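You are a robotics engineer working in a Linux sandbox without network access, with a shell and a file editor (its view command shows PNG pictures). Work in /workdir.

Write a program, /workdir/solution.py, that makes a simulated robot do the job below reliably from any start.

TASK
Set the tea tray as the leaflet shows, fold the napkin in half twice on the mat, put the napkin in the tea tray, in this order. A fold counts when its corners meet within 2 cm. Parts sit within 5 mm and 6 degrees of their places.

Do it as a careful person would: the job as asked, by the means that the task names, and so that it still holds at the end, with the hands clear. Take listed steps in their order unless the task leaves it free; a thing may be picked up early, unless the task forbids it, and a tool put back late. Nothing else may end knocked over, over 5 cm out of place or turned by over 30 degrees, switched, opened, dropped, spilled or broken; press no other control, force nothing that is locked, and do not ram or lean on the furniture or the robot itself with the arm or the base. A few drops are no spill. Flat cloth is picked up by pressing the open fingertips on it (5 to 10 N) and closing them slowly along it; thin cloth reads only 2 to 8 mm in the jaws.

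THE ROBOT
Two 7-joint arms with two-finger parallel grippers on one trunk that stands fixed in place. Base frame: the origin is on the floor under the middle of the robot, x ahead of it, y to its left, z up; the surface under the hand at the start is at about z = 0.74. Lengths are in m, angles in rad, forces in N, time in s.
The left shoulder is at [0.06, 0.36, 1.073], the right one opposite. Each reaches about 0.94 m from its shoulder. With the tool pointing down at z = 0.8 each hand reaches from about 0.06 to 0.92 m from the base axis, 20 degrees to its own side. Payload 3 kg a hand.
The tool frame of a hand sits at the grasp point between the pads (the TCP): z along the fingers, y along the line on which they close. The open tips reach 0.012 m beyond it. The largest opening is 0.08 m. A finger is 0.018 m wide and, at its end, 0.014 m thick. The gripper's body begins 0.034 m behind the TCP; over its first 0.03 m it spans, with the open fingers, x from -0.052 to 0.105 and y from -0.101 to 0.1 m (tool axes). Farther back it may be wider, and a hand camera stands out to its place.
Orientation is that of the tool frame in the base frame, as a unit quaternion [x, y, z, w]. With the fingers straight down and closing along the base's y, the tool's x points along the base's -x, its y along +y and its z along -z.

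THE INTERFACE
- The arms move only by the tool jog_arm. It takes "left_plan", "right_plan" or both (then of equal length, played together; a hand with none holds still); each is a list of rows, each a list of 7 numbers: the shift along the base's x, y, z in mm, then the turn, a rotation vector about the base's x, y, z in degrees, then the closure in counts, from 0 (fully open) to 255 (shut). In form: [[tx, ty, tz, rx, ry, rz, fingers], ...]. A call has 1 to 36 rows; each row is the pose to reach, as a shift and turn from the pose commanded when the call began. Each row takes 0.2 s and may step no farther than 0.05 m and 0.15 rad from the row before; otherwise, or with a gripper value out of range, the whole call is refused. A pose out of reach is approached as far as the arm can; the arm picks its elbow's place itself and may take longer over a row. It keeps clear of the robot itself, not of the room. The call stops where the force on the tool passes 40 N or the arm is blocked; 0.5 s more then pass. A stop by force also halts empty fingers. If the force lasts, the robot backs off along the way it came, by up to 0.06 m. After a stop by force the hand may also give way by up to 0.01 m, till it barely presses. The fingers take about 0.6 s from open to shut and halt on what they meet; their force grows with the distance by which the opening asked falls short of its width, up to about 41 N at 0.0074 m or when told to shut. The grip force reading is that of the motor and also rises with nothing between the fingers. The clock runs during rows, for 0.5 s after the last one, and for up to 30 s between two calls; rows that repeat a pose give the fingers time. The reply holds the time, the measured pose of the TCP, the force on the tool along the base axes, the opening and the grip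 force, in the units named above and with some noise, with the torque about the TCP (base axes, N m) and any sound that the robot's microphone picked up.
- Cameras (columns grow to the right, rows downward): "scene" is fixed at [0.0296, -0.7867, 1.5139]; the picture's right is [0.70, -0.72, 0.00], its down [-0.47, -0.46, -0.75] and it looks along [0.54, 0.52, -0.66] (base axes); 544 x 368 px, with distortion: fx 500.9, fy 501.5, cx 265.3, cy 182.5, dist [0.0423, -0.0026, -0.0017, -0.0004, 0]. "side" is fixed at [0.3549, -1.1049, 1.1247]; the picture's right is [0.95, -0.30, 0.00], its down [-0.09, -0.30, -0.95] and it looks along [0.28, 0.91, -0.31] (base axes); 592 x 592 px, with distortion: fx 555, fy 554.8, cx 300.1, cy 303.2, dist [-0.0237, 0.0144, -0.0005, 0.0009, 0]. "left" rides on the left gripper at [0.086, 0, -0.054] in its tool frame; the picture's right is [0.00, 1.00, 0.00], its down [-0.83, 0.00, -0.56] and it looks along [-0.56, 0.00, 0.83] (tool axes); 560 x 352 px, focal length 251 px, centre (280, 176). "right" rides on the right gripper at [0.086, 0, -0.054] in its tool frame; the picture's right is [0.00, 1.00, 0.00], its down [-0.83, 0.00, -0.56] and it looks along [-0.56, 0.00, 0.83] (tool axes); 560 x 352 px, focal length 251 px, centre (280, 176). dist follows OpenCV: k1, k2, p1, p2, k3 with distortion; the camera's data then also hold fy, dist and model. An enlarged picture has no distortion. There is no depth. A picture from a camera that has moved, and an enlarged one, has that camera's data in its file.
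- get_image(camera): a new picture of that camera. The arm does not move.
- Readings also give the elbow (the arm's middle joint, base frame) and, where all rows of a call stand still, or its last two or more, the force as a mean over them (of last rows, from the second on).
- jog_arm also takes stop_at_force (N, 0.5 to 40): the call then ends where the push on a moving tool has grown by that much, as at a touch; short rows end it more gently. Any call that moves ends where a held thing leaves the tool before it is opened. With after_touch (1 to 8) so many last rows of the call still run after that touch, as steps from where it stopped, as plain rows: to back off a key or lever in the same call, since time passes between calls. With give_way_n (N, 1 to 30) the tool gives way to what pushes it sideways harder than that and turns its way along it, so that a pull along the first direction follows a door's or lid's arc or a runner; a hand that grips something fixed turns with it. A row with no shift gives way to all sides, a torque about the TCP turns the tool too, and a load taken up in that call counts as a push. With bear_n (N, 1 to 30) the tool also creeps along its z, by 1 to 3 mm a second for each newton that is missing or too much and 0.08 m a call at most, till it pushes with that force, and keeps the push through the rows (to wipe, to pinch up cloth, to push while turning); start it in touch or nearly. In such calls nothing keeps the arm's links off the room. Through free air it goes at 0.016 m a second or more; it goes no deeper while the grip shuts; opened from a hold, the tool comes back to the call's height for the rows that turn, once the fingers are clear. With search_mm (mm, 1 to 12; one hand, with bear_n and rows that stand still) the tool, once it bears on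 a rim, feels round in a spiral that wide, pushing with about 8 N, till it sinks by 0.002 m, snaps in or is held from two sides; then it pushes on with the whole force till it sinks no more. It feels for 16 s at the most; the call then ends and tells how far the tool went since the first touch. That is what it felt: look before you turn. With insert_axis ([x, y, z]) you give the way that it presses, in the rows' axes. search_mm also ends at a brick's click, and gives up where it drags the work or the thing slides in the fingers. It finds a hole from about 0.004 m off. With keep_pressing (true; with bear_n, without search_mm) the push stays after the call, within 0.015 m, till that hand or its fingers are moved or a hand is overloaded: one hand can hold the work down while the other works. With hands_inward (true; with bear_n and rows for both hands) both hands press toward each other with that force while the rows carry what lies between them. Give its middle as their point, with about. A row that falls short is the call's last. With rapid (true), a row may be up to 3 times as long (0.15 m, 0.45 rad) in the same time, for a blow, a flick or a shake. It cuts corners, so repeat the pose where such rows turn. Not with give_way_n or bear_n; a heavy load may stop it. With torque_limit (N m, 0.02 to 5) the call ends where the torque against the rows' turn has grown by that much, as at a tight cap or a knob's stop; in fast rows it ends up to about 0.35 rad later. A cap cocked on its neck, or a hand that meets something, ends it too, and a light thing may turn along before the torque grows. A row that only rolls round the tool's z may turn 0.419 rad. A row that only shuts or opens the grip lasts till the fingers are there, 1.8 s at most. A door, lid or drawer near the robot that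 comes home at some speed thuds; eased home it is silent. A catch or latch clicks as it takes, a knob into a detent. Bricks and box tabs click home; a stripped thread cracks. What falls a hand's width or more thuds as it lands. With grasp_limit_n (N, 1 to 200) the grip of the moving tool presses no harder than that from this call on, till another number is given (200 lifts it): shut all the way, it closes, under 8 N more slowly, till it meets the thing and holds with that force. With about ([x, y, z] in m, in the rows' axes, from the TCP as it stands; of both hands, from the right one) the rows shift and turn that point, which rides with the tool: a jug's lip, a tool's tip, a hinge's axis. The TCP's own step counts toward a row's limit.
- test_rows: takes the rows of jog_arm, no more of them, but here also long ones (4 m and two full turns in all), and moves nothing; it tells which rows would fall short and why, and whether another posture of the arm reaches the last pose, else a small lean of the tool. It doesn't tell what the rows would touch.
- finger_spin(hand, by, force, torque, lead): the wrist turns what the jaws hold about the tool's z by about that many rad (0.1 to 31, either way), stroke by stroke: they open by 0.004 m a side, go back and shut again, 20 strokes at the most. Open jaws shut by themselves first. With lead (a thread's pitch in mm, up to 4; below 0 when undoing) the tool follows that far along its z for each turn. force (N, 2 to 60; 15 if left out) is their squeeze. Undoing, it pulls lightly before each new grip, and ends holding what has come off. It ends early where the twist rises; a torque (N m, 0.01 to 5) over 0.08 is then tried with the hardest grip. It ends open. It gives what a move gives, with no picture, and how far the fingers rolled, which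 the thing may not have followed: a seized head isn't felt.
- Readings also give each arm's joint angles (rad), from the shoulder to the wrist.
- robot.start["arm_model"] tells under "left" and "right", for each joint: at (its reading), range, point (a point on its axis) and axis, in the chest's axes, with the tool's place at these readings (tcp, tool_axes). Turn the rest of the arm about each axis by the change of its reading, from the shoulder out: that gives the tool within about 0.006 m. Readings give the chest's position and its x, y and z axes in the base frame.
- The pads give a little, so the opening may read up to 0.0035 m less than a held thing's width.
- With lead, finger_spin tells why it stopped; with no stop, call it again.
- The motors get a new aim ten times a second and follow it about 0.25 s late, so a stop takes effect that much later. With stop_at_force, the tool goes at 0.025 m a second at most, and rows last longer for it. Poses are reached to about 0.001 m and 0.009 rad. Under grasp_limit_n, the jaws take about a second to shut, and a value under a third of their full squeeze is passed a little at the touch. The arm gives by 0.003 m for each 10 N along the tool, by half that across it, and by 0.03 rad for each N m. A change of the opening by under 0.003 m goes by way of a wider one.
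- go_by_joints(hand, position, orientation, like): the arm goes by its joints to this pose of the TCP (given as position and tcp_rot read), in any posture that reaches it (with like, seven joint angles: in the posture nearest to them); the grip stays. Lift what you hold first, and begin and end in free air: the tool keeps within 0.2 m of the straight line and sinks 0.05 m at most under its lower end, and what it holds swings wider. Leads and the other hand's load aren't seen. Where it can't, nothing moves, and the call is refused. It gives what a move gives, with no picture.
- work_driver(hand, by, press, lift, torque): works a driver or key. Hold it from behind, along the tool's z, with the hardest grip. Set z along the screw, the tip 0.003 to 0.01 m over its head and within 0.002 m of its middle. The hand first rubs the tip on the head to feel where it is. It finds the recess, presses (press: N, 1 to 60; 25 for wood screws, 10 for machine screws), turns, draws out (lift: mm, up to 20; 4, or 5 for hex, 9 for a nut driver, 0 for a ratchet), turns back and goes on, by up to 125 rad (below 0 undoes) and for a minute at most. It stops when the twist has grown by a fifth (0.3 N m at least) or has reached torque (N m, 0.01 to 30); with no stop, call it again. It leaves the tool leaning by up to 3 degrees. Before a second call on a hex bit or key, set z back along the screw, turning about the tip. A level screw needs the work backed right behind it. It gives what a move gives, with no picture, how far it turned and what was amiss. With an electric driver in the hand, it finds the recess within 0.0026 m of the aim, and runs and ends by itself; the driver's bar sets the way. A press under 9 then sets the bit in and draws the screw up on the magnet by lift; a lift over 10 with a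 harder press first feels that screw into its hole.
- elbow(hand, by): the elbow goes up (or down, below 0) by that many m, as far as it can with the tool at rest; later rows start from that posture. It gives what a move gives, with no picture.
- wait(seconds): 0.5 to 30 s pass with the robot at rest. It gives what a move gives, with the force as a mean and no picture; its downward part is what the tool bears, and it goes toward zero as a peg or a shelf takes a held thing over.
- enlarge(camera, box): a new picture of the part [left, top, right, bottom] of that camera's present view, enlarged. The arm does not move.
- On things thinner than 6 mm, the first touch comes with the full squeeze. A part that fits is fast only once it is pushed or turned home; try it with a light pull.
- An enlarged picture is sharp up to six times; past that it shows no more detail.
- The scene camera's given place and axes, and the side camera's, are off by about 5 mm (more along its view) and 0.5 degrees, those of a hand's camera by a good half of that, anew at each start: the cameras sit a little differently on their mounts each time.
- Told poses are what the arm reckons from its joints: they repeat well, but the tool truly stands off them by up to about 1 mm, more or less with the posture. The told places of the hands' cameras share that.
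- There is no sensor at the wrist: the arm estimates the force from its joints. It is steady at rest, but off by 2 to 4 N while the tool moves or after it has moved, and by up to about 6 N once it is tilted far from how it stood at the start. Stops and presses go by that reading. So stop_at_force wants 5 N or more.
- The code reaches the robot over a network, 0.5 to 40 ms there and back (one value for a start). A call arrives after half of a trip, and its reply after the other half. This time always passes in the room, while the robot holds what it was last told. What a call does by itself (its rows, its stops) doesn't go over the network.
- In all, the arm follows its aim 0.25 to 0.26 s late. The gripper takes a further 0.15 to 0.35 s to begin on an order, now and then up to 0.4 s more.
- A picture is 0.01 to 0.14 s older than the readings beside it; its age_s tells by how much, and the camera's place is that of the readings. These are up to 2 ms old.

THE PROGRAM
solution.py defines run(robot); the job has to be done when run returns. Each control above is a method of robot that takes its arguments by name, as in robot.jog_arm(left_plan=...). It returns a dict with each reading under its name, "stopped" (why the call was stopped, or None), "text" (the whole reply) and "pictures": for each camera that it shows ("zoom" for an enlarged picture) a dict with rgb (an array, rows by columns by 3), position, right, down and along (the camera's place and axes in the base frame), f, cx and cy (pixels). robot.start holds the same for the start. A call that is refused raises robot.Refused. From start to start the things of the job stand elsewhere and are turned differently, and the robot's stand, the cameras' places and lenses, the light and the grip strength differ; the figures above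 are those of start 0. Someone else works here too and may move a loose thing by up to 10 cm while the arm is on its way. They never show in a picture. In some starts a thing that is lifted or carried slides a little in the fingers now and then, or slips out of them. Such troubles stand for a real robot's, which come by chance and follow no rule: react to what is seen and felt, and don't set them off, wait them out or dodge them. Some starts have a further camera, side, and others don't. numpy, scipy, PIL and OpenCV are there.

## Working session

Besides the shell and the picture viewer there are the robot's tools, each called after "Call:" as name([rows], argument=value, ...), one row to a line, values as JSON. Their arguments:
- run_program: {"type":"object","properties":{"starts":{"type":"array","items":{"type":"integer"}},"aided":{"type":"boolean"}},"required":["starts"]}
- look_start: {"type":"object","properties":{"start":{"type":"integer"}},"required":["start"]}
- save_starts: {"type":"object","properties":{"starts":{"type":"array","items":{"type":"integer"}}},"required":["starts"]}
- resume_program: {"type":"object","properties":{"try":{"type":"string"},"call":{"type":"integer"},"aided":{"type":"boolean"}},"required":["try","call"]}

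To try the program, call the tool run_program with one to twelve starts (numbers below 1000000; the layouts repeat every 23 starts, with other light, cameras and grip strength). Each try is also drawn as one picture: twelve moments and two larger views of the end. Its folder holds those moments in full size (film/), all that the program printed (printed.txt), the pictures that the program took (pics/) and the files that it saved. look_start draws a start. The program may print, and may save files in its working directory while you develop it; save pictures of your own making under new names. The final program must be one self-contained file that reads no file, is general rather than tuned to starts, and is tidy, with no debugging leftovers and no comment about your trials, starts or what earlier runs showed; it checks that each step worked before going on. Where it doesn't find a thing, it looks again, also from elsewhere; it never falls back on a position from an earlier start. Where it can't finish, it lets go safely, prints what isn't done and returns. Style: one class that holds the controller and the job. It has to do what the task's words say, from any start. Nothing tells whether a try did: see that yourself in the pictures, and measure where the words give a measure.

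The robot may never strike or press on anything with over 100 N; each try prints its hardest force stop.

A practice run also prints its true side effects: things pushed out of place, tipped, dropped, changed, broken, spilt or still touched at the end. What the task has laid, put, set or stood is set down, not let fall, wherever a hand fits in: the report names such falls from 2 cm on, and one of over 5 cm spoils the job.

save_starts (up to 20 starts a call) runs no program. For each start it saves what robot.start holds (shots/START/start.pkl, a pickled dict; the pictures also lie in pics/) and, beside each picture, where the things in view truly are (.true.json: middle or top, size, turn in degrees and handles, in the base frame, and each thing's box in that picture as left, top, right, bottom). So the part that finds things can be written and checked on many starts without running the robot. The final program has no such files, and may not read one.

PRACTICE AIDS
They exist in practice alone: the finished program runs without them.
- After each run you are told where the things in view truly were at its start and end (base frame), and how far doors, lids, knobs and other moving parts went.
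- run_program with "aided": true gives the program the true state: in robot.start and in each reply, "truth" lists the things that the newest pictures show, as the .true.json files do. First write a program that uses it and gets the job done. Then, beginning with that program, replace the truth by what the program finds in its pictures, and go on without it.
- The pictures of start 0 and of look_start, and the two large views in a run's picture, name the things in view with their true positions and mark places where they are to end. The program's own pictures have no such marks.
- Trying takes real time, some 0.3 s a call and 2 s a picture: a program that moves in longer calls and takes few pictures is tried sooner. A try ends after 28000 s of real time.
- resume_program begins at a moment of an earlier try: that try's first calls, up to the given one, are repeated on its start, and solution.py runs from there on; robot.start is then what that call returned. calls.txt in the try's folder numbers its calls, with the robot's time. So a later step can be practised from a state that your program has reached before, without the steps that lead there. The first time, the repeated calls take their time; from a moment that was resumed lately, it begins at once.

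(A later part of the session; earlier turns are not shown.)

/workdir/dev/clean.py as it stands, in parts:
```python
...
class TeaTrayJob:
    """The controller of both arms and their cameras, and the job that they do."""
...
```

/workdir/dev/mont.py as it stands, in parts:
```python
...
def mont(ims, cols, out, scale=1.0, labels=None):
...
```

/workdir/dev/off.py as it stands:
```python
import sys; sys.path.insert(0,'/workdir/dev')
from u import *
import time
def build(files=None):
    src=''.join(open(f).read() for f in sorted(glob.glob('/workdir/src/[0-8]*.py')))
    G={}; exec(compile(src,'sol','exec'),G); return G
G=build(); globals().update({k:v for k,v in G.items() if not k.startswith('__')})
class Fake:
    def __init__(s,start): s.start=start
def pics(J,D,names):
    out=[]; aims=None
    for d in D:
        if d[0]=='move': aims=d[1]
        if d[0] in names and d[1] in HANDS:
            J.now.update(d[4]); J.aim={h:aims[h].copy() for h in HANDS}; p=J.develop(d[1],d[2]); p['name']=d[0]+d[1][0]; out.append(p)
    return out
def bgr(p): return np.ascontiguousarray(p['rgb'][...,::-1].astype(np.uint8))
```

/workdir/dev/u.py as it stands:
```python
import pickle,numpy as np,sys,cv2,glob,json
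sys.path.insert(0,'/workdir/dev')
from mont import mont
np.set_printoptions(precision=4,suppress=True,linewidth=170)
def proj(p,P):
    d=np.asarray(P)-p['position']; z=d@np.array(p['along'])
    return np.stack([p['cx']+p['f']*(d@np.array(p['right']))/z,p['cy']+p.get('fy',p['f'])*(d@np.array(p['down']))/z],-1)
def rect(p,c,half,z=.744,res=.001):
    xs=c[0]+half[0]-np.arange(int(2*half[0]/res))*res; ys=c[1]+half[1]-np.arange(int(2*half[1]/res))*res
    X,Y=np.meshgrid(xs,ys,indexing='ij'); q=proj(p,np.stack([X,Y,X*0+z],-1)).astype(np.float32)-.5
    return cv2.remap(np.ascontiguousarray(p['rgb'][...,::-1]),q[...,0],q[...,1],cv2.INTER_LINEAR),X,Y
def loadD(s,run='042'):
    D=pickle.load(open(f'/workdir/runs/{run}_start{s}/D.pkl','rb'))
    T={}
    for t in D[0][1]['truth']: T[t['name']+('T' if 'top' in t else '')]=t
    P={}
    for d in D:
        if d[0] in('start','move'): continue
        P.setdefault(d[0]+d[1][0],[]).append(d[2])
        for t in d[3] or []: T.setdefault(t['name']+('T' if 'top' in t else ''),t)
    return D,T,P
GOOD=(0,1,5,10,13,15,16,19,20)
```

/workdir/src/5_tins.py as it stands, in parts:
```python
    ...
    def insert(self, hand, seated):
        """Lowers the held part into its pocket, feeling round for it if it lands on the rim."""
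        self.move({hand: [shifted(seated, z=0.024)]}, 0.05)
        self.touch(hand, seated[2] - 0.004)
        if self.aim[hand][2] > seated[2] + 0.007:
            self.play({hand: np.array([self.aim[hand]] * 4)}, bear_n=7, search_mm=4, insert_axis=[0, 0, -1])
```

Call:
run_program(starts=[2,3,4,7,8,9,11,14,17,18,20,21], aided=true)

```text
start 2: the program ran to its end; ended at 140 s after 90 calls; force stops 1, the hardest at 44 N; side effects: none; picture: runs/043_start2/film.png
truly, at the start (base frame, m): tea tray middle [0.731, 0.409, 0.751], turned -26.0 degrees; tea caddy middle [0.552, -0.464, 0.776], turned 92.0 degrees; sugar tin middle [0.766, -0.436, 0.767], turned 144.0 degrees; milk powder tin middle [0.892, -0.476, 0.765], turned 69.0 degrees; enamel cup middle [0.677, -0.463, 0.771], turned -82.0 degrees; napkin middle [0.714, -0.052, 0.762], its own corners [[0.793, -0.143, 0.744], [0.757, -0.035, 0.744], [0.72, 0.043, 0.749], [0.647, -0.117, 0.744]], 28% lying open; mat top [0.73, -0.095, 0.743], turned 90.0 degrees; tea tray top [0.697, 0.425, 0.746], turned -26.0 degrees; tea tray leaflet middle [0.416, -0.03, 0.873], turned 91.0 degrees
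truly, at the end (base frame, m): tea tray middle [0.731, 0.409, 0.751], turned -26.0 degrees; tea caddy middle [0.872, 0.453, 0.782], turned 92.0 degrees; sugar tin middle [0.832, 0.388, 0.778], turned 141.0 degrees; milk powder tin middle [0.892, -0.476, 0.765], turned 69.0 degrees; enamel cup middle [0.677, -0.463, 0.771], turned -82.0 degrees; napkin middle [0.714, -0.052, 0.762], its own corners [[0.793, -0.143, 0.744], [0.757, -0.035, 0.744], [0.72, 0.043, 0.749], [0.647, -0.117, 0.744]], 28% lying open; mat top [0.73, -0.095, 0.743], turned 90.0 degrees; tea tray top [0.697, 0.426, 0.746], turned -26.0 degrees; tea tray leaflet middle [0.416, -0.03, 0.873], turned 91.0 degrees
n.py", line 684, in set_tray
    self.seat(name)
    ~~~~~~~~~^^^^^^
  File "solution.py", line 911, in g
    try: r=f(s,*a,**k)
           ~^^^^^^^^^^
  File "solution.py", line 713, in seat
    raise RuntimeError(f"the {name} is not in its pocket")
RuntimeError: the sugar tin is not in its pocket

start 3: the program ran to its end; ended at 253 s after 203 calls; force stops 0; side effects: none; picture: runs/043_start3/film.png
truly, at the start (base frame, m): tea tray middle [0.44, -0.398, 0.751], turned 165.0 degrees; tea caddy middle [0.376, 0.415, 0.776], turned 141.0 degrees; sugar tin middle [0.282, 0.432, 0.767], turned -170.0 degrees; milk powder tin middle [0.479, 0.425, 0.765], turned -119.0 degrees; enamel cup middle [0.625, 0.362, 0.771], turned 33.0 degrees; napkin middle [0.421, 0.071, 0.76], its own corners [[0.376, 0.168, 0.772], [0.395, 0.063, 0.744], [0.468, 0.043, 0.774], [0.491, 0.142, 0.744]], 24% lying open; tea tray top [0.477, -0.408, 0.746], turned 165.0 degrees; tea tray leaflet middle [0.74, 0.064, 0.873], turned -95.0 degrees
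truly, at the end (base frame, m): tea tray middle [0.441, -0.397, 0.751], turned 165.0 degrees; tea caddy middle [0.313, -0.463, 0.782], turned 140.0 degrees; sugar tin middle [0.328, -0.402, 0.773], turned -124.0 degrees; milk powder tin middle [0.347, -0.339, 0.771], turned -120.0 degrees; enamel cup middle [0.363, -0.276, 0.777], turned 56.0 degrees; napkin middle [0.421, 0.071, 0.76], its own corners [[0.376, 0.168, 0.772], [0.395, 0.063, 0.744], [0.468, 0.043, 0.774], [0.491, 0.142, 0.744]], 24% lying open; tea tray top [0.477, -0.407, 0.746], turned 165.0 degrees; tea tray leaflet middle [0.74, 0.064, 0.873], turned -95.0 degrees
n.py", line 684, in set_tray
    self.seat(name)
    ~~~~~~~~~^^^^^^
  File "solution.py", line 911, in g
    try: r=f(s,*a,**k)
           ~^^^^^^^^^^
  File "solution.py", line 713, in seat
    raise RuntimeError(f"the {name} is not in its pocket")
RuntimeError: the sugar tin is not in its pocket

start 4: the program ran to its end; ended at 220 s after 145 calls; force stops 0; side effects: none; picture: runs/043_start4/film.png
truly, at the start (base frame, m): tea tray middle [0.698, 0.378, 0.751], turned 105.0 degrees; tea caddy middle [0.536, -0.421, 0.776], turned 146.0 degrees; sugar tin middle [0.739, -0.474, 0.767], turned 135.0 degrees; milk powder tin middle [0.846, -0.482, 0.765], turned -22.0 degrees; enamel cup middle [0.644, -0.411, 0.771], turned -82.0 degrees; napkin middle [0.751, -0.073, 0.761], its own corners [[0.847, -0.113, 0.752], [0.792, -0.038, 0.744], [0.681, 0.076, 0.744], [0.717, -0.169, 0.744]], 31% lying open; mat top [0.73, -0.095, 0.743], turned 90.0 degrees; tea tray top [0.708, 0.341, 0.746], turned 105.0 degrees; tea tray leaflet middle [0.385, 0.062, 0.873], turned 93.0 degrees
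truly, at the end (base frame, m): tea tray middle [0.698, 0.377, 0.751], turned 105.0 degrees; tea caddy middle [0.576, 0.454, 0.782], turned 145.0 degrees; sugar tin middle [0.638, 0.469, 0.773], turned 164.0 degrees; milk powder tin middle [0.701, 0.487, 0.771], turned -23.0 degrees; enamel cup middle [0.766, 0.505, 0.777], turned -83.0 degrees; napkin middle [0.751, -0.073, 0.761], its own corners [[0.847, -0.113, 0.752], [0.792, -0.038, 0.744], [0.681, 0.076, 0.744], [0.717, -0.169, 0.744]], 31% lying open; mat top [0.73, -0.095, 0.743], turned 90.0 degrees; tea tray top [0.708, 0.34, 0.746], turned 105.0 degrees
ne 889, in run
    self.set_tray()
    ~~~~~~~~~~~~~^^
  File "solution.py", line 911, in g
    try: r=f(s,*a,**k)
           ~^^^^^^^^^^
  File "solution.py", line 688, in set_tray
    raise RuntimeError("the parts do not stay in their pockets")
RuntimeError: the parts do not stay in their pockets

start 7: the program ran to its end; ended at 77 s after 62 calls; force stops 0; side effects: none; picture: runs/043_start7/film.png
truly, at the start (base frame, m): tea tray middle [0.689, 0.429, 0.751], turned 73.0 degrees; tea caddy middle [0.525, -0.356, 0.776], turned 80.0 degrees; sugar tin middle [0.776, -0.414, 0.767], turned 123.0 degrees; milk powder tin middle [0.664, -0.382, 0.765], turned 129.0 degrees; enamel cup middle [0.896, -0.399, 0.771], turned 46.0 degrees; napkin middle [0.772, -0.021, 0.761], its own corners [[0.89, -0.042, 0.754], [0.792, 0.019, 0.744], [0.753, -0.009, 0.786], [0.754, -0.094, 0.744]], 24% lying open; mat top [0.73, -0.045, 0.743], turned 90.0 degrees; tea tray top [0.678, 0.393, 0.746], turned 73.0 degrees; tea tray leaflet middle [0.388, -0.016, 0.873], turned 93.0 degrees
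truly, at the end (base frame, m): tea tray middle [0.689, 0.429, 0.751], turned 73.0 degrees; tea caddy middle [0.582, 0.004, 0.779], turned 81.0 degrees; sugar tin middle [0.776, -0.414, 0.767], turned 123.0 degrees; milk powder tin middle [0.664, -0.382, 0.765], turned 129.0 degrees; enamel cup middle [0.896, -0.399, 0.771], turned 46.0 degrees; napkin middle [0.772, -0.021, 0.761], its own corners [[0.89, -0.042, 0.754], [0.792, 0.019, 0.744], [0.753, -0.009, 0.786], [0.754, -0.094, 0.744]], 24% lying open; mat top [0.73, -0.045, 0.743], turned 90.0 degrees; tea tray top [0.678, 0.393, 0.746], turned 73.0 degrees; tea tray leaflet middle [0.388, -0.016, 0.873], turned 93.0 degrees
n.py", line 684, in set_tray
    self.seat(name)
    ~~~~~~~~~^^^^^^
  File "solution.py", line 911, in g
    try: r=f(s,*a,**k)
           ~^^^^^^^^^^
  File "solution.py", line 713, in seat
    raise RuntimeError(f"the {name} is not in its pocket")
RuntimeError: the tea caddy is not in its pocket

start 8: the program ran to its end; ended at 256 s after 190 calls; force stops 0; side effects: none; picture: runs/043_start8/film.png
truly, at the start (base frame, m): tea tray middle [0.728, 0.393, 0.751], turned -45.0 degrees; tea caddy middle [0.607, -0.414, 0.776], turned -32.0 degrees; sugar tin middle [0.874, -0.491, 0.767], turned 142.0 degrees; milk powder tin middle [0.726, -0.421, 0.765], turned -179.0 degrees; enamel cup middle [0.675, -0.511, 0.771], turned -76.0 degrees; napkin middle [0.714, -0.093, 0.761], its own corners [[0.746, -0.164, 0.747], [0.746, -0.072, 0.744], [0.695, -0.044, 0.787], [0.662, -0.19, 0.744]], 28% lying open; mat top [0.73, -0.095, 0.743], turned 90.0 degrees; tea tray top [0.701, 0.42, 0.746], turned -45.0 degrees; tea tray leaflet middle [0.388, 0.068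, 0.873], turned 92.0 degrees
truly, at the end (base frame, m): tea tray middle [0.73, 0.393, 0.751], turned -45.0 degrees; tea caddy middle [0.875, 0.388, 0.782], turned -33.0 degrees; sugar tin middle [0.831, 0.34, 0.773], turned 112.0 degrees; milk powder tin middle [0.783, 0.295, 0.771], turned -178.0 degrees; enamel cup middle [0.734, 0.248, 0.777], turned -64.0 degrees; napkin middle [0.714, -0.093, 0.761], its own corners [[0.746, -0.164, 0.747], [0.746, -0.072, 0.744], [0.695, -0.044, 0.787], [0.662, -0.19, 0.744]], 28% lying open; mat top [0.73, -0.095, 0.743], turned 90.0 degrees; tea tray top [0.703, 0.42, 0.746], turned -45.0 degrees
n.py", line 684, in set_tray
    self.seat(name)
    ~~~~~~~~~^^^^^^
  File "solution.py", line 911, in g
    try: r=f(s,*a,**k)
           ~^^^^^^^^^^
  File "solution.py", line 713, in seat
    raise RuntimeError(f"the {name} is not in its pocket")
RuntimeError: the tea caddy is not in its pocket

start 9: the program ran to its end; ended at 258 s after 178 calls; force stops 0; side effects: none; picture: runs/043_start9/film.png
truly, at the start (base frame, m): tea tray middle [0.512, -0.371, 0.751], turned -162.0 degrees; tea caddy middle [0.826, 0.295, 0.776], turned -46.0 degrees; sugar tin middle [0.432, 0.463, 0.767], turned 3.0 degrees; milk powder tin middle [0.66, 0.414, 0.765], turned -51.0 degrees; enamel cup middle [0.539, 0.498, 0.771], turned 101.0 degrees; napkin middle [0.502, 0.113, 0.76], its own corners [[0.448, 0.207, 0.744], [0.479, 0.094, 0.744], [0.543, -0.033, 0.744], [0.547, 0.193, 0.744]], 31% lying open; mat top [0.52, 0.095, 0.743], turned -90.0 degrees; tea tray top [0.548, -0.36, 0.746], turned -162.0 degrees; tea tray leaflet middle [0.849, -0.033, 0.873], turned -99.0 degrees
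truly, at the end (base frame, m): tea tray middle [0.515, -0.374, 0.751], turned -163.0 degrees; tea caddy middle [0.443, -0.5, 0.782], turned -55.0 degrees; sugar tin middle [0.424, -0.438, 0.773], turned 54.0 degrees; milk powder tin middle [0.403, -0.377, 0.771], turned -29.0 degrees; enamel cup middle [0.384, -0.315, 0.777], turned 130.0 degrees; napkin middle [0.502, 0.113, 0.76], its own corners [[0.448, 0.207, 0.744], [0.479, 0.094, 0.744], [0.543, -0.033, 0.744], [0.547, 0.193, 0.744]], 31% lying open; mat top [0.52, 0.095, 0.743], turned -90.0 degrees; tea tray top [0.552, -0.363, 0.746], turned -163.0 degrees
n.py", line 684, in set_tray
    self.seat(name)
    ~~~~~~~~~^^^^^^
  File "solution.py", line 911, in g
    try: r=f(s,*a,**k)
           ~^^^^^^^^^^
  File "solution.py", line 713, in seat
    raise RuntimeError(f"the {name} is not in its pocket")
RuntimeError: the sugar tin is not in its pocket

start 11: the program ran to its end; ended at 232 s after 182 calls; force stops 0; side effects: none; picture: runs/043_start11/film.png
truly, at the start (base frame, m): tea tray middle [0.548, -0.404, 0.751], turned 172.0 degrees; tea caddy middle [0.77, 0.335, 0.776], turned -170.0 degrees; sugar tin middle [0.45, 0.493, 0.767], turned 98.0 degrees; milk powder tin middle [0.386, 0.396, 0.765], turned -17.0 degrees; enamel cup middle [0.546, 0.462, 0.771], turned 140.0 degrees; napkin middle [0.504, 0.121, 0.762], its own corners [[0.453, 0.215, 0.744], [0.474, 0.104, 0.744], [0.527, 0.075, 0.791], [0.548, 0.222, 0.744]], 27% lying open; mat top [0.52, 0.095, 0.743], turned -90.0 degrees; tea tray top [0.586, -0.41, 0.746], turned 172.0 degrees; tea tray leaflet middle [0.874, 0.035, 0.873], turned -88.0 degrees
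truly, at the end (base frame, m): tea tray middle [0.548, -0.402, 0.751], turned 171.0 degrees; tea caddy middle [0.428, -0.485, 0.782], turned 176.0 degrees; sugar tin middle [0.438, -0.418, 0.773], turned 106.0 degrees; milk powder tin middle [0.446, -0.355, 0.771], turned 36.0 degrees; enamel cup middle [0.456, -0.29, 0.777], turned 140.0 degrees; napkin middle [0.504, 0.121, 0.762], its own corners [[0.453, 0.215, 0.744], [0.474, 0.104, 0.744], [0.527, 0.075, 0.791], [0.548, 0.222, 0.744]], 27% lying open; mat top [0.52, 0.095, 0.743], turned -90.0 degrees; tea tray top [0.585, -0.407, 0.746], turned 171.0 degrees
n.py", line 684, in set_tray
    self.seat(name)
    ~~~~~~~~~^^^^^^
  File "solution.py", line 911, in g
    try: r=f(s,*a,**k)
           ~^^^^^^^^^^
  File "solution.py", line 713, in seat
    raise RuntimeError(f"the {name} is not in its pocket")
RuntimeError: the sugar tin is not in its pocket

start 14: the program ran to its end; ended at 176 s after 104 calls; force stops 0; side effects: tray cup is still touched; picture: runs/043_start14/film.png
truly, at the start (base frame, m): tea tray middle [0.665, -0.426, 0.751], turned -84.0 degrees; tea caddy middle [0.876, 0.377, 0.776], turned 84.0 degrees; sugar tin middle [0.596, 0.391, 0.767], turned 93.0 degrees; milk powder tin middle [0.753, 0.454, 0.765], turned -23.0 degrees; enamel cup middle [0.506, 0.325, 0.771], turned 57.0 degrees; napkin middle [0.659, 0.07, 0.765], its own corners [[0.559, 0.096, 0.747], [0.631, 0.021, 0.743], [0.768, -0.003, 0.744], [0.641, 0.152, 0.744]], 25% lying open; mat top [0.67, 0.045, 0.743], turned -90.0 degrees; tea tray top [0.661, -0.389, 0.746], turned -84.0 degrees; tea tray leaflet middle [0.998, -0.149, 0.873], turned -95.0 degrees
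truly, at the end (base frame, m): tea tray middle [0.664, -0.428, 0.751], turned -84.0 degrees; tea caddy middle [0.774, -0.523, 0.782], turned 83.0 degrees; sugar tin middle [0.708, -0.531, 0.773], turned -170.0 degrees; milk powder tin middle [0.645, -0.537, 0.771], turned -22.0 degrees; enamel cup middle [0.506, 0.324, 0.796], turned 58.0 degrees; napkin middle [0.659, 0.07, 0.765], its own corners [[0.559, 0.096, 0.747], [0.631, 0.021, 0.743], [0.768, -0.003, 0.744], [0.641, 0.152, 0.744]], 25% lying open; mat top [0.67, 0.045, 0.743], turned -90.0 degrees; tea tray top [0.66, -0.391, 0.746], turned -84.0 degrees
f.travel({**goals, idle[0]: self.rest(idle[0])}, speed, low, skip)
           ~~~~~~~~~~~^^^^^^^^^^^^^^^^^^^^^^^^^^^^^^^^^^^^^^^^^^^^^^^^^^^^^^^^^^
  File "solution.py", line 299, in travel
    raise RuntimeError("there is no clear way for the arms")
RuntimeError: there is no clear way for the arms

start 17: the program ran to its end; ended at 110 s after 67 calls; force stops 0; side effects: tray sugar is still touched; picture: runs/043_start17/film.png
truly, at the start (base frame, m): tea tray middle [0.704, 0.314, 0.751], turned -9.0 degrees; tea caddy middle [0.462, -0.37, 0.776], turned 135.0 degrees; sugar tin middle [0.743, -0.543, 0.767], turned -50.0 degrees; milk powder tin middle [0.592, -0.551, 0.765], turned -152.0 degrees; enamel cup middle [0.798, -0.448, 0.771], turned -68.0 degrees; napkin middle [0.73, -0.151, 0.761], its own corners [[0.795, -0.237, 0.749], [0.752, -0.134, 0.744], [0.699, -0.1, 0.801], [0.698, -0.251, 0.744]], 28% lying open; mat top [0.73, -0.145, 0.743], turned 90.0 degrees; tea tray top [0.666, 0.32, 0.746], turned -9.0 degrees; tea tray leaflet middle [0.395, -0.072, 0.873], turned 83.0 degrees
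truly, at the end (base frame, m): tea tray middle [0.704, 0.316, 0.751], turned -9.0 degrees; tea caddy middle [0.828, 0.397, 0.782], turned 137.0 degrees; sugar tin middle [0.602, -0.275, 1.159], turned -57.0 degrees; milk powder tin middle [0.592, -0.551, 0.765], turned -152.0 degrees; enamel cup middle [0.798, -0.448, 0.771], turned -68.0 degrees; napkin middle [0.73, -0.151, 0.761], its own corners [[0.795, -0.237, 0.749], [0.752, -0.134, 0.744], [0.699, -0.1, 0.801], [0.698, -0.251, 0.744]], 28% lying open; mat top [0.73, -0.145, 0.743], turned 90.0 degrees; tea tray top [0.667, 0.322, 0.746], turned -9.0 degrees
e "solution.py", line 684, in set_tray
    self.seat(name)
    ~~~~~~~~~^^^^^^
  File "solution.py", line 911, in g
    try: r=f(s,*a,**k)
           ~^^^^^^^^^^
  File "solution.py", line 710, in seat
    raise RuntimeError(f"the {name} is out of reach")
RuntimeError: the sugar tin is out of reach

start 18: the program ran to its end; ended at 172 s after 119 calls; force stops 0; side effects: none; picture: runs/043_start18/film.png
truly, at the start (base frame, m): tea tray middle [0.704, 0.414, 0.751], turned -68.0 degrees; tea caddy middle [0.657, -0.383, 0.776], turned -176.0 degrees; sugar tin middle [0.896, -0.347, 0.767], turned 7.0 degrees; milk powder tin middle [0.808, -0.455, 0.765], turned 79.0 degrees; enamel cup middle [0.772, -0.339, 0.771], turned -164.0 degrees; napkin middle [0.715, -0.005, 0.76], its own corners [[0.727, -0.092, 0.744], [0.748, 0.007, 0.744], [0.721, 0.043, 0.77], [0.673, -0.082, 0.744]], 24% lying open; mat top [0.73, -0.045, 0.743], turned 90.0 degrees; tea tray top [0.69, 0.45, 0.746], turned -68.0 degrees; tea tray leaflet middle [0.371, 0.095, 0.873], turned 90.0 degrees
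truly, at the end (base frame, m): tea tray middle [0.704, 0.414, 0.751], turned -68.0 degrees; tea caddy middle [0.835, 0.352, 0.782], turned 178.0 degrees; sugar tin middle [0.774, 0.326, 0.773], turned -7.0 degrees; milk powder tin middle [0.714, 0.303, 0.771], turned 79.0 degrees; enamel cup middle [0.652, 0.279, 0.777], turned -164.0 degrees; napkin middle [0.715, -0.005, 0.76], its own corners [[0.727, -0.092, 0.744], [0.748, 0.007, 0.744], [0.721, 0.043, 0.77], [0.673, -0.082, 0.744]], 24% lying open; mat top [0.73, -0.045, 0.743], turned 90.0 degrees; tea tray top [0.69, 0.45, 0.746], turned -68.0 degrees

start 20: the program ran to its end; ended at 261 s after 198 calls; force stops 0; side effects: none; picture: runs/043_start20/film.png
truly, at the start (base frame, m): tea tray middle [0.715, 0.281, 0.751], turned 28.0 degrees; tea caddy middle [0.829, -0.496, 0.776], turned 180.0 degrees; sugar tin middle [0.895, -0.574, 0.767], turned -169.0 degrees; milk powder tin middle [0.754, -0.525, 0.765], turned 163.0 degrees; enamel cup middle [0.79, -0.62, 0.771], turned -112.0 degrees; napkin middle [0.724, -0.12, 0.761], its own corners [[0.758, -0.211, 0.76], [0.76, -0.106, 0.744], [0.712, 0.041, 0.744], [0.663, -0.187, 0.744]], 30% lying open; mat top [0.73, -0.195, 0.743], turned 90.0 degrees; tea tray top [0.682, 0.264, 0.746], turned 28.0 degrees; tea tray leaflet middle [0.366, -0.138, 0.873], turned 89.0 degrees
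truly, at the end (base frame, m): tea tray middle [0.716, 0.281, 0.751], turned 28.0 degrees; tea caddy middle [0.765, 0.418, 0.782], turned 175.0 degrees; sugar tin middle [0.792, 0.363, 0.773], turned 61.0 degrees; milk powder tin middle [0.826, 0.304, 0.771], turned 175.0 degrees; enamel cup middle [0.855, 0.246, 0.777], turned -52.0 degrees; napkin middle [0.724, -0.12, 0.761], its own corners [[0.758, -0.211, 0.76], [0.76, -0.106, 0.744], [0.712, 0.041, 0.744], [0.663, -0.187, 0.744]], 30% lying open; mat top [0.73, -0.195, 0.743], turned 90.0 degrees; tea tray top [0.682, 0.264, 0.746], turned 28.0 degrees; tea tray leaflet middle [0.366, -0.138, 0.873], turned 89.0 degrees
n.py", line 684, in set_tray
    self.seat(name)
    ~~~~~~~~~^^^^^^
  File "solution.py", line 911, in g
    try: r=f(s,*a,**k)
           ~^^^^^^^^^^
  File "solution.py", line 713, in seat
    raise RuntimeError(f"the {name} is not in its pocket")
RuntimeError: the sugar tin is not in its pocket

start 21: the program ran to its end; ended at 85 s after 67 calls; force stops 0; side effects: none; picture: runs/043_start21/film.png
truly, at the start (base frame, m): tea tray middle [0.687, 0.353, 0.751], turned 158.0 degrees; tea caddy middle [0.527, -0.487, 0.776], turned -28.0 degrees; sugar tin middle [0.714, -0.503, 0.767], turned -19.0 degrees; milk powder tin middle [0.841, -0.55, 0.765], turned 166.0 degrees; enamel cup middle [0.719, -0.422, 0.771], turned -174.0 degrees; napkin middle [0.751, -0.171, 0.761], its own corners [[0.81, -0.255, 0.744], [0.8, -0.148, 0.744], [0.73, -0.128, 0.789], [0.709, -0.276, 0.744]], 28% lying open; mat top [0.73, -0.145, 0.743], turned 90.0 degrees; tea tray top [0.722, 0.339, 0.746], turned 158.0 degrees; tea tray leaflet middle [0.421, -0.066, 0.873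], turned 88.0 degrees
truly, at the end (base frame, m): tea tray middle [0.687, 0.353, 0.751], turned 158.0 degrees; tea caddy middle [0.615, 0.19, 0.767], turned 49.0 degrees; sugar tin middle [0.714, -0.503, 0.767], turned -19.0 degrees; milk powder tin middle [0.841, -0.55, 0.765], turned 166.0 degrees; enamel cup middle [0.719, -0.422, 0.771], turned -174.0 degrees; napkin middle [0.751, -0.171, 0.761], its own corners [[0.81, -0.255, 0.744], [0.8, -0.148, 0.744], [0.73, -0.128, 0.789], [0.709, -0.276, 0.744]], 28% lying open; mat top [0.73, -0.145, 0.743], turned 90.0 degrees; tea tray top [0.722, 0.339, 0.746], turned 158.0 degrees; tea tray leaflet middle [0.421, -0.066, 0.873], turned 88.0 degrees
n.py", line 684, in set_tray
    self.seat(name)
    ~~~~~~~~~^^^^^^
  File "solution.py", line 911, in g
    try: r=f(s,*a,**k)
           ~^^^^^^^^^^
  File "solution.py", line 713, in seat
    raise RuntimeError(f"the {name} is not in its pocket")
RuntimeError: the tea caddy is not in its pocket
```

```bash
cd /workdir; cut -c1-210 runs/043_start7/log.txt | head -32; echo ...21; cut -c1-200 runs/043_start21/log.txt | sed -n 4,40p
```

```text
   0.0 #0 survey [] 
            . l[0.6434, 0.2192, 1.0992] F[1.4, 0.6, -0.6] w0.08 g0.1 r[0.627, -0.2584, 1.0997] F[1.5, 0.9, 0.6] w0.08 g0.0 left joints allow a turn about the tool's z of: [3.84, -1.745] / right joints allow a t
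            . l[0.4604, 0.3001, 1.2001] F[1.5, 0.1, -0.3] w0.08 g0.0 r[0.4602, -0.3, 1.2002] F[1.5, 1.0, -1.6] w0.08 g0.0 left joints allow a turn about the tool's z of: [5.061, -2.094] / right joints allow a t
            pic p001_survey left 
            pic p002_survey right 
            . l[0.5801, 0.2799, 1.1704] F[1.2, 0.4, 0.4] w0.08 g0.1 r[0.5797, -0.2798, 1.1699] F[-0.4, 1.4, -0.9] w0.08 g0.1 left joints allow a turn about the tool's z of: [3.84, -1.92] / right joints allow a 
            pic p003_survey left 
            pic p004_survey right 
            . l[0.6798, 0.1907, 1.1] F[0.5, -0.1, 0.3] w0.08 g0.1 r[0.6803, -0.1905, 1.1005] F[0.0, 0.6, 2.7] w0.08 g0.1 left joints allow a turn about the tool's z of: [2.443, -3.316] / right joints allow a tu
            pic p005_survey left 
            pic p006_survey right 
            . l[0.7102, 0.1998, 1.0698] F[-0.1, -0.9, -0.3] w0.08 g0.0 r[0.7102, -0.1996, 1.0695] F[1.2, -0.4, -0.4] w0.08 g0.2 left joints allow a turn about the tool's z of: [1.047, -4.712] / right joints all
            pic p007_survey left 
            pic p008_survey right 
  11.0 #13 set_tray [] 
  11.0 #13   seat [tea caddy] 
  11.0 #13     plan_carry [left, tea caddy, [0.6257, 0.5622, 0.746]] 
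            -> plan_carry [-0.0428, [0.0120, 5.0000], [0.524, -0.3572, 0.801, -90.0, 0.0, -5.0, 75.0]]
  11.0 #13     relay_spot [tea caddy] 
            -> relay_spot [0.59, 0.088, 0.743]
  11.0 #13     plan_carry [left, tea caddy, [0.59, 0.088, 0.743]] 
            -> plan_carry [-0.0428, [0.0120, 5.0000], [0.524, -0.3572, 0.801, -90.0, 0.0, -5.0, 75.0]]
  11.0 #13     plan_carry [right, tea caddy, [0.59, 0.088, 0.743]] 
            -> plan_carry [0.0200, [0.0200, 5.0000], [0.524, -0.3572, 0.793, 172.5, -4.9572, 0.6526, 75.0]]
  11.0 #13     pick [right, tea caddy, [0.524, -0.3572, 0.793, 172.5, -4.9572, 0.6526, 75.0]] 
                . r[0.5231, -0.3574, 0.8534] F[1.6, -0.1, 0.2] w0.075 g0.0 right joints allow a turn about the tool's z of: [5.236, -0.698]
                pic p009_seat_pick right 
  17.4 #15       update_part [<pic>, tea caddy] 
              -> update_part True
                . r[0.5244, -0.3575, 0.7924] F[-1.0, -1.7, 0.5] w0.075 g0.0 right joints allow a turn about the tool's z of: [5.76, -1.396]
                . r[0.5254, -0.3575, 0.7933] F[-0.6, -0.3, 1.1] w0.0535 g29.3 right joints allow a turn about the tool's z of: [5.76, -1.396]
                . r[0.5245, -0.3579, 0.818] F[0.8, 1.1, -0.8] w0.0535 g28.8 right joints allow a turn about the tool's z of: [5.76, -1.396]
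...21
            pic p001_survey left 
            pic p002_survey right 
            . l[0.5799, 0.2797, 1.1693] F[1.1, 1.1, -0.2] w0.0799 g0.1 r[0.5793, -0.2796, 1.1705] F[-0.4, -2.0, -0.7] w0.0799 g0.1 left joints allow a turn about the tool's z of: [3.84, -1.92] / right
            pic p003_survey left 
            pic p004_survey right 
            . l[0.6808, 0.1894, 1.1001] F[0.4, 1.2, 0.1] w0.0799 g0.2 r[0.6808, -0.1899, 1.0996] F[-0.3, 0.0, -0.4] w0.0799 g0.1 left joints allow a turn about the tool's z of: [2.269, -3.491] / right
            pic p005_survey left 
            pic p006_survey right 
            . l[0.7098, 0.2001, 1.07] F[1.3, 0.3, 0.6] w0.0799 g0.0 r[0.7099, -0.2002, 1.0701] F[-0.6, -0.4, 1.5] w0.0799 g0.0 left joints allow a turn about the tool's z of: [1.047, -4.887] / right j
            pic p007_survey left 
            pic p008_survey right 
  10.4 #13 set_tray [] 
  10.4 #13   seat [tea caddy] 
  10.4 #13     plan_carry [left, tea caddy, [0.5515, 0.303, 0.746]] 
            -> plan_carry [-0.0814, [0.0160, 35.0000], [0.5274, -0.4883, 0.797, -60.0, 17.5, -30.3109, 75.0]]
  10.4 #13     relay_spot [tea caddy] 
            -> relay_spot [0.61, -0.008, 0.743]
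  10.4 #13     plan_carry [left, tea caddy, [0.61, -0.008, 0.743]] 
            -> plan_carry [-0.0814, [0.0160, 35.0000], [0.5274, -0.4883, 0.797, -60.0, 17.5, -30.3109, 75.0]]
  10.4 #13     plan_carry [right, tea caddy, [0.61, -0.008, 0.743]] 
            -> plan_carry [0.0200, [0.0200, 0.0000], [0.5274, -0.4883, 0.793, 172.5, -0.0, 0.0, 75.0]]
  10.4 #13     pick [right, tea caddy, [0.5274, -0.4883, 0.793, 172.5, -0.0, 0.0, 75.0]] 
                . r[0.5269, -0.488, 0.8531] F[-0.6, -1.7, 0.1] w0.0749 g0.1 right joints allow a turn about the tool's z of: [6.109, -0.524]
                pic p009_seat_pick right 
  16.5 #15       update_part [<pic>, tea caddy] 
              -> update_part True
                . r[0.5314, -0.4875, 0.7925] F[0.3, -1.1, -0.9] w0.0749 g0.0 right joints allow a turn about the tool's z of: [6.109, -1.047]
                . r[0.5298, -0.4882, 0.793] F[-0.3, -1.1, -1.0] w0.0536 g20.5 right joints allow a turn about the tool's z of: [6.109, -1.047]
                . r[0.5297, -0.4873, 0.818] F[1.1, -1.1, -2.1] w0.0536 g29.6 right joints allow a turn about the tool's z of: [6.109, -1.047]
            -> pick True
  20.1 #18     put [right, tea caddy, [0.0200, 0.0000], [0.61, -0.008, 0.743]] 
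                . l[0.4697, 0.3304, 1.1204] F[1.2, 1.0, -1.0] w0.0799 g0.0 r[0.6107, -0.0078, 0.8827] F[-0.6, -1.8, -1.1] w0.0536 g29.6 left joints allow a turn about the tool's z of: [3.84, -3.665] /
                . r[0.6101, -0.0083, 0.8143] F[-0.4, -1.1, 0.5] w0.0536 g29.6 right joints allow a turn about the tool's z of: [5.061, -1.745]
                . r[0.6097, -0.0084, 0.7961] F[0.5, -1.8, -1.5] w0.0536 g29.4 right joints allow a turn about the tool's z of: [5.061, -1.745] / touch
                . r[0.6097, -0.0084, 0.7961] F[0.8, -1.8, -1.2] w0.0677 g0.1 right joints allow a turn about the tool's z of: [5.061, -1.745]
                . r[0.6095, -0.0085, 0.8705] F[0.2, -2.1, 0.0] w0.0677 g0.0 right joints allow a turn about the tool's z of: [5.061, -1.745]
  30.7 #23     plan_carry [left, tea caddy, [0.5515, 0.303, 0.746]] 
```

```bash
cd /workdir; cat > dev/pv.py <<'E'
import sys; sys.path.insert(0,'/workdir/dev')
from off import *
def load(f):
    p,st,T=pickle.load(open(f,'rb')); J=TeaTrayJob.__new__(TeaTrayJob); J.__dict__.update(st)
    p['rgb']=p['rgb'].astype(np.float32); p['colour']=p['colour'].astype(np.float32); return J,p,T
def find(run,s,n): return sorted(glob.glob(f'/workdir/runs/{run}_start{s}/p{int(n):03d}_*.pkl'))[0]
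if __name__=='__main__':
    run,cols,scale=sys.argv[1],int(sys.argv[2]),float(sys.argv[3]); ims=[];lab=[]
    for a in sys.argv[4:]:
        s,ns=a.split(':')
        for n in ns.split(','):
            f=find(run,s,n); J,p,T=load(f); im=bgr(p); im[~p['clear']]=im[~p['clear']]*.6+[60,0,0]
            ims.append(cv2.resize(im,None,fx=min(560/im.shape[1],352/im.shape[0]),fy=min(560/im.shape[1],352/im.shape[0]))); lab.append(s+' '+f.split('/')[-1][1:-4])
    mont(ims,cols,'/workdir/dev/a.png',scale,lab)
E
for s in 2 3 4 8 9 11 14 17 18 20; do echo == $s; grep -A3 -E ' insert ' runs/043_start$s/log.txt | grep -E '^ +\. ' | cut -c15-230 | grep -v ' g[0-9.]* *$' | head -7; done
```

```text
== 2
    . l[0.871, 0.4506, 0.8232] F[0.8, -0.4, 0.1] w0.0526 g27.7 left joints allow a turn about the tool's z of: [1.222, -5.061]
    . l[0.8726, 0.4498, 0.8134] F[0.0, 0.1, 0.9] w0.0526 g27.3 left joints allow a turn about the tool's z of: [1.222, -5.061] / touch
    . l[0.8722, 0.4527, 0.7999] F[0.2, 0.4, 1.4] w0.0526 g27.1 left joints allow a turn about the tool's z of: [1.222, -5.061] / the left tool went since the first touch: [-0.0005, 0.0026, -0.0133] / stopped in row 4
    . l[0.8461, 0.3919, 0.8303] F[-3.6, -0.7, 3.9] w0.0495 g27.7 left joints allow a turn about the tool's z of: [3.316, -2.793] / stops so far: 1, the hardest at 44 N / stopped in row 2 (left hand): the force on the
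    . l[0.8468, 0.3915, 0.8299] F[-2.4, -0.7, 1.6] w0.0495 g28.1 left joints allow a turn about the tool's z of: [3.316, -2.793] / stops so far: 1, the hardest at 44 N / touch
    . l[0.8461, 0.3921, 0.8299] F[0.7, -0.3, 6.1] w0.0495 g27.8 left joints allow a turn about the tool's z of: [3.316, -2.793] / the left tool went since the first touch: [-0.0005, 0.0, -0.0002] / stops so far: 1, t
== 3
    . r[0.3107, -0.4675, 0.8226] F[-0.8, 0.2, -0.8] w0.0533 g22.5 right joints allow a turn about the tool's z of: [2.269, -3.491]
    . r[0.311, -0.4667, 0.8126] F[0.4, 1.3, 0.5] w0.0533 g22.2 right joints allow a turn about the tool's z of: [2.269, -3.491] / touch
    . r[0.3098, -0.4643, 0.799] F[2.8, 0.6, 0.2] w0.0533 g22.2 right joints allow a turn about the tool's z of: [2.269, -3.491] / the right tool went since the first touch: [-0.0011, 0.0025, -0.0135] / stopped in row
    . r[0.3286, -0.4016, 0.8137] F[2.0, 1.3, -0.9] w0.05 g22.1 right joints allow a turn about the tool's z of: [2.443, -3.142]
    . r[0.3286, -0.4022, 0.7884] F[-0.1, 0.0, 0.4] w0.05 g21.6 right joints allow a turn about the tool's z of: [2.269, -3.316] / touch
  . r[0.3284, -0.4025, 0.7884] F[0.2, -0.5, 0.8] w0.0629 g0.1 right joints allow a turn about the tool's z of: [2.269, -3.316]
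    . r[0.3446, -0.3409, 0.8097] F[0.0, 0.5, 0.5] w0.0459 g22.3 right joints allow a turn about the tool's z of: [2.443, -3.142]
== 4
    . l[0.573, 0.4535, 0.8228] F[-0.1, 0.5, 0.6] w0.0528 g26.2 left joints allow a turn about the tool's z of: [3.316, -3.665]
    . l[0.5746, 0.4549, 0.8121] F[0.0, 0.9, -1.8] w0.0528 g26.2 left joints allow a turn about the tool's z of: [3.316, -3.665] / touch
    . l[0.5753, 0.4554, 0.7992] F[0.3, 0.5, 6.9] w0.0528 g25.7 left joints allow a turn about the tool's z of: [3.316, -3.84] / the left tool went since the first touch: [0.0006, 0.0011, -0.0002]
    . l[0.6376, 0.4702, 0.8133] F[0.8, -0.8, -0.3] w0.0504 g26.0 left joints allow a turn about the tool's z of: [3.84, -3.142]
    . l[0.6377, 0.4698, 0.789] F[0.3, -0.6, -0.8] w0.0504 g25.8 left joints allow a turn about the tool's z of: [3.84, -2.967] / touch
  . l[0.6373, 0.4695, 0.789] F[0.0, -0.8, -1.9] w0.0626 g0.1 left joints allow a turn about the tool's z of: [3.84, -2.967]
    . l[0.6998, 0.4868, 0.8097] F[0.2, -2.7, -2.2] w0.0458 g26.2 left joints allow a turn about the tool's z of: [3.665, -2.967]
== 8
    . l[0.8731, 0.388, 0.8231] F[1.7, -1.7, 0.1] w0.0536 g31.4 left joints allow a turn about the tool's z of: [1.396, -4.712]
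    . l[0.8744, 0.3872, 0.8116] F[0.3, -0.6, -0.3] w0.0536 g31.9 left joints allow a turn about the tool's z of: [1.396, -4.712] / touch
    . l[0.8739, 0.3869, 0.7989] F[1.0, -1.0, 8.4] w0.0536 g31.8 left joints allow a turn about the tool's z of: [1.396, -4.712] / the left tool went since the first touch: [-0.0003, -0.0002, -0.0001]
    . l[0.8294, 0.34, 0.8126] F[0.7, 0.0, 0.8] w0.0502 g32.5 left joints allow a turn about the tool's z of: [1.571, -4.712]
    . l[0.8306, 0.3398, 0.7887] F[0.2, 0.6, -0.6] w0.0502 g32.2 left joints allow a turn about the tool's z of: [1.571, -4.712] / touch
  . l[0.8306, 0.3398, 0.7886] F[1.6, -0.2, -0.9] w0.0631 g0.0 left joints allow a turn about the tool's z of: [1.571, -4.712]
    . l[0.7839, 0.2954, 0.8089] F[0.9, -0.2, 1.1] w0.046 g32.2 left joints allow a turn about the tool's z of: [1.396, -4.887]
== 9
    . r[0.4398, -0.4982, 0.8233] F[-0.6, 0.1, -1.6] w0.0538 g22.5 right joints allow a turn about the tool's z of: [3.491, -3.316] / head pan, tilt: [-0.045, 0.866]
    . r[0.4405, -0.4986, 0.7988] F[-0.5, 0.3, -1.0] w0.0538 g22.0 right joints allow a turn about the tool's z of: [3.491, -3.84] / head pan, tilt: [-0.045, 0.866] / touch
  . r[0.4406, -0.4986, 0.7989] F[-0.5, 0.6, -1.3] w0.0677 g0.1 right joints allow a turn about the tool's z of: [3.491, -3.84] / head pan, tilt: [-0.045, 0.866]
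    . r[0.4208, -0.4366, 0.8129] F[-0.6, 0.0, 0.3] w0.0506 g22.4 right joints allow a turn about the tool's z of: [2.967, -2.793] / head pan, tilt: [-0.045, 0.866]
    . r[0.4208, -0.4372, 0.7999] F[-0.7, -0.2, -1.2] w0.0506 g21.7 right joints allow a turn about the tool's z of: [4.189, -2.967] / head pan, tilt: [-0.045, 0.866] / touch
    . r[0.4219, -0.4376, 0.7883] F[1.7, 2.6, 4.9] w0.0506 g22.1 right joints allow a turn about the tool's z of: [4.189, -2.967] / the right tool went since the first touch: [0.0009, -0.0005, -0.0004] / head pan, til
    . r[0.4025, -0.3769, 0.809] F[-0.9, -1.0, 1.2] w0.0461 g21.7 right joints allow a turn about the tool's z of: [2.793, -2.967] / head pan, tilt: [-0.045, 0.866]
== 11
    . r[0.427, -0.4868, 0.8226] F[0.1, -1.3, -0.3] w0.0526 g29.7 right joints allow a turn about the tool's z of: [2.269, -3.665]
    . r[0.4264, -0.4867, 0.8126] F[-0.4, -0.4, 0.0] w0.0526 g30.4 right joints allow a turn about the tool's z of: [2.269, -4.363] / touch
    . r[0.426, -0.4868, 0.7994] F[0.5, 0.1, 0.3] w0.0526 g30.2 right joints allow a turn about the tool's z of: [2.967, -4.363] / the right tool went since the first touch: [-0.0004, -0.0007, -0.0131] / stopped in ro
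    . r[0.436, -0.4219, 0.8131] F[0.8, -0.4, -1.6] w0.0499 g29.6 right joints allow a turn about the tool's z of: [3.84, -2.967]
    . r[0.4372, -0.4226, 0.7883] F[0.7, 0.9, -0.8] w0.0499 g30.2 right joints allow a turn about the tool's z of: [3.84, -3.316] / touch
  . r[0.4367, -0.4218, 0.7882] F[0.4, 0.6, -1.3] w0.0628 g0.0 right joints allow a turn about the tool's z of: [3.84, -3.316]
    . r[0.4475, -0.3595, 0.8091] F[1.2, -0.8, -0.4] w0.0456 g30.0 right joints allow a turn about the tool's z of: [4.538, -2.269]
== 14
    . r[0.773, -0.523, 0.8234] F[1.0, 0.7, -1.1] w0.0532 g24.8 right joints allow a turn about the tool's z of: [3.316, -2.967]
    . r[0.7719, -0.5233, 0.7993] F[0.8, 0.4, -0.4] w0.0532 g24.6 right joints allow a turn about the tool's z of: [3.316, -2.967] / touch
  . r[0.7718, -0.5233, 0.7992] F[0.3, 0.3, -0.8] w0.0673 g0.0 right joints allow a turn about the tool's z of: [3.316, -2.967]
    . r[0.7096, -0.5298, 0.8131] F[0.2, 0.2, -0.9] w0.0504 g26.7 right joints allow a turn about the tool's z of: [5.411, -1.222]
    . r[0.7107, -0.5301, 0.789] F[0.2, -0.7, 0.1] w0.0504 g26.2 right joints allow a turn about the tool's z of: [5.411, -1.222] / touch
  . r[0.7095, -0.5296, 0.7889] F[0.9, -1.1, -0.3] w0.0634 g0.0 right joints allow a turn about the tool's z of: [5.411, -1.222]
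    . r[0.6455, -0.5366, 0.8091] F[-0.6, -0.9, -0.3] w0.046 g24.2 right joints allow a turn about the tool's z of: [5.585, -1.396] / the left forearm leant on something, up to 12 N / stops so far: 1
== 17
    . l[0.823, 0.3978, 0.8212] F[1.0, -0.9, -0.3] w0.0536 g27.7 left joints allow a turn about the tool's z of: [3.142, -3.142]
    . l[0.8248, 0.3983, 0.8112] F[1.2, 0.5, -0.2] w0.0536 g27.9 left joints allow a turn about the tool's z of: [3.142, -3.142] / touch
    . l[0.8258, 0.3996, 0.7984] F[-0.5, 2.1, 7.2] w0.0536 g27.8 left joints allow a turn about the tool's z of: [3.142, -3.142] / the left tool went since the first touch: [0.001, 0.0012, 0.0]
== 18
    . l[0.8348, 0.3538, 0.8231] F[-0.1, -0.6, -2.3] w0.0536 g26.8 left joints allow a turn about the tool's z of: [3.142, -2.967]
    . l[0.8355, 0.3522, 0.7988] F[-0.6, 0.4, 4.2] w0.0536 g26.6 left joints allow a turn about the tool's z of: [3.142, -2.967]
  . l[0.8345, 0.3529, 0.7909] F[2.3, 0.6, -1.5] w0.0677 g0.1 left joints allow a turn about the tool's z of: [3.142, -2.967]
    . l[0.7744, 0.3289, 0.8132] F[-0.1, -0.2, -1.1] w0.0502 g27.7 left joints allow a turn about the tool's z of: [2.094, -4.538]
    . l[0.7749, 0.3277, 0.7884] F[1.5, -1.2, 0.1] w0.05 g26.7 left joints allow a turn about the tool's z of: [2.094, -4.538] / touch
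  . l[0.7749, 0.3277, 0.7884] F[1.2, -0.7, -0.3] w0.0631 g0.1 left joints allow a turn about the tool's z of: [2.094, -4.538]
    . l[0.7151, 0.3045, 0.8091] F[-0.6, 1.6, -2.7] w0.0461 g26.9 left joints allow a turn about the tool's z of: [2.094, -4.712]
== 20
    . l[0.7632, 0.417, 0.8228] F[0.4, 1.0, -1.8] w0.0528 g28.0 left joints allow a turn about the tool's z of: [1.047, -5.061]
    . l[0.7644, 0.4177, 0.7989] F[0.9, 0.8, 1.9] w0.0528 g28.0 left joints allow a turn about the tool's z of: [1.047, -5.061] / touch
  . l[0.7644, 0.4178, 0.7989] F[0.7, 0.3, 2.0] w0.0668 g0.0 left joints allow a turn about the tool's z of: [1.047, -5.061]
    . l[0.7938, 0.3609, 0.8132] F[0.4, -0.2, -0.3] w0.0504 g27.9 left joints allow a turn about the tool's z of: [2.269, -4.189]
    . l[0.7944, 0.3603, 0.7892] F[0.5, 1.8, 0.8] w0.0504 g27.3 left joints allow a turn about the tool's z of: [2.269, -4.189] / touch
  . l[0.7938, 0.3597, 0.789] F[-0.2, 1.4, 0.9] w0.0634 g0.2 left joints allow a turn about the tool's z of: [2.269, -4.189]
    . l[0.8262, 0.3051, 0.8093] F[-0.1, 0.8, -0.8] w0.046 g27.2 left joints allow a turn about the tool's z of: [4.014, -2.269]
```

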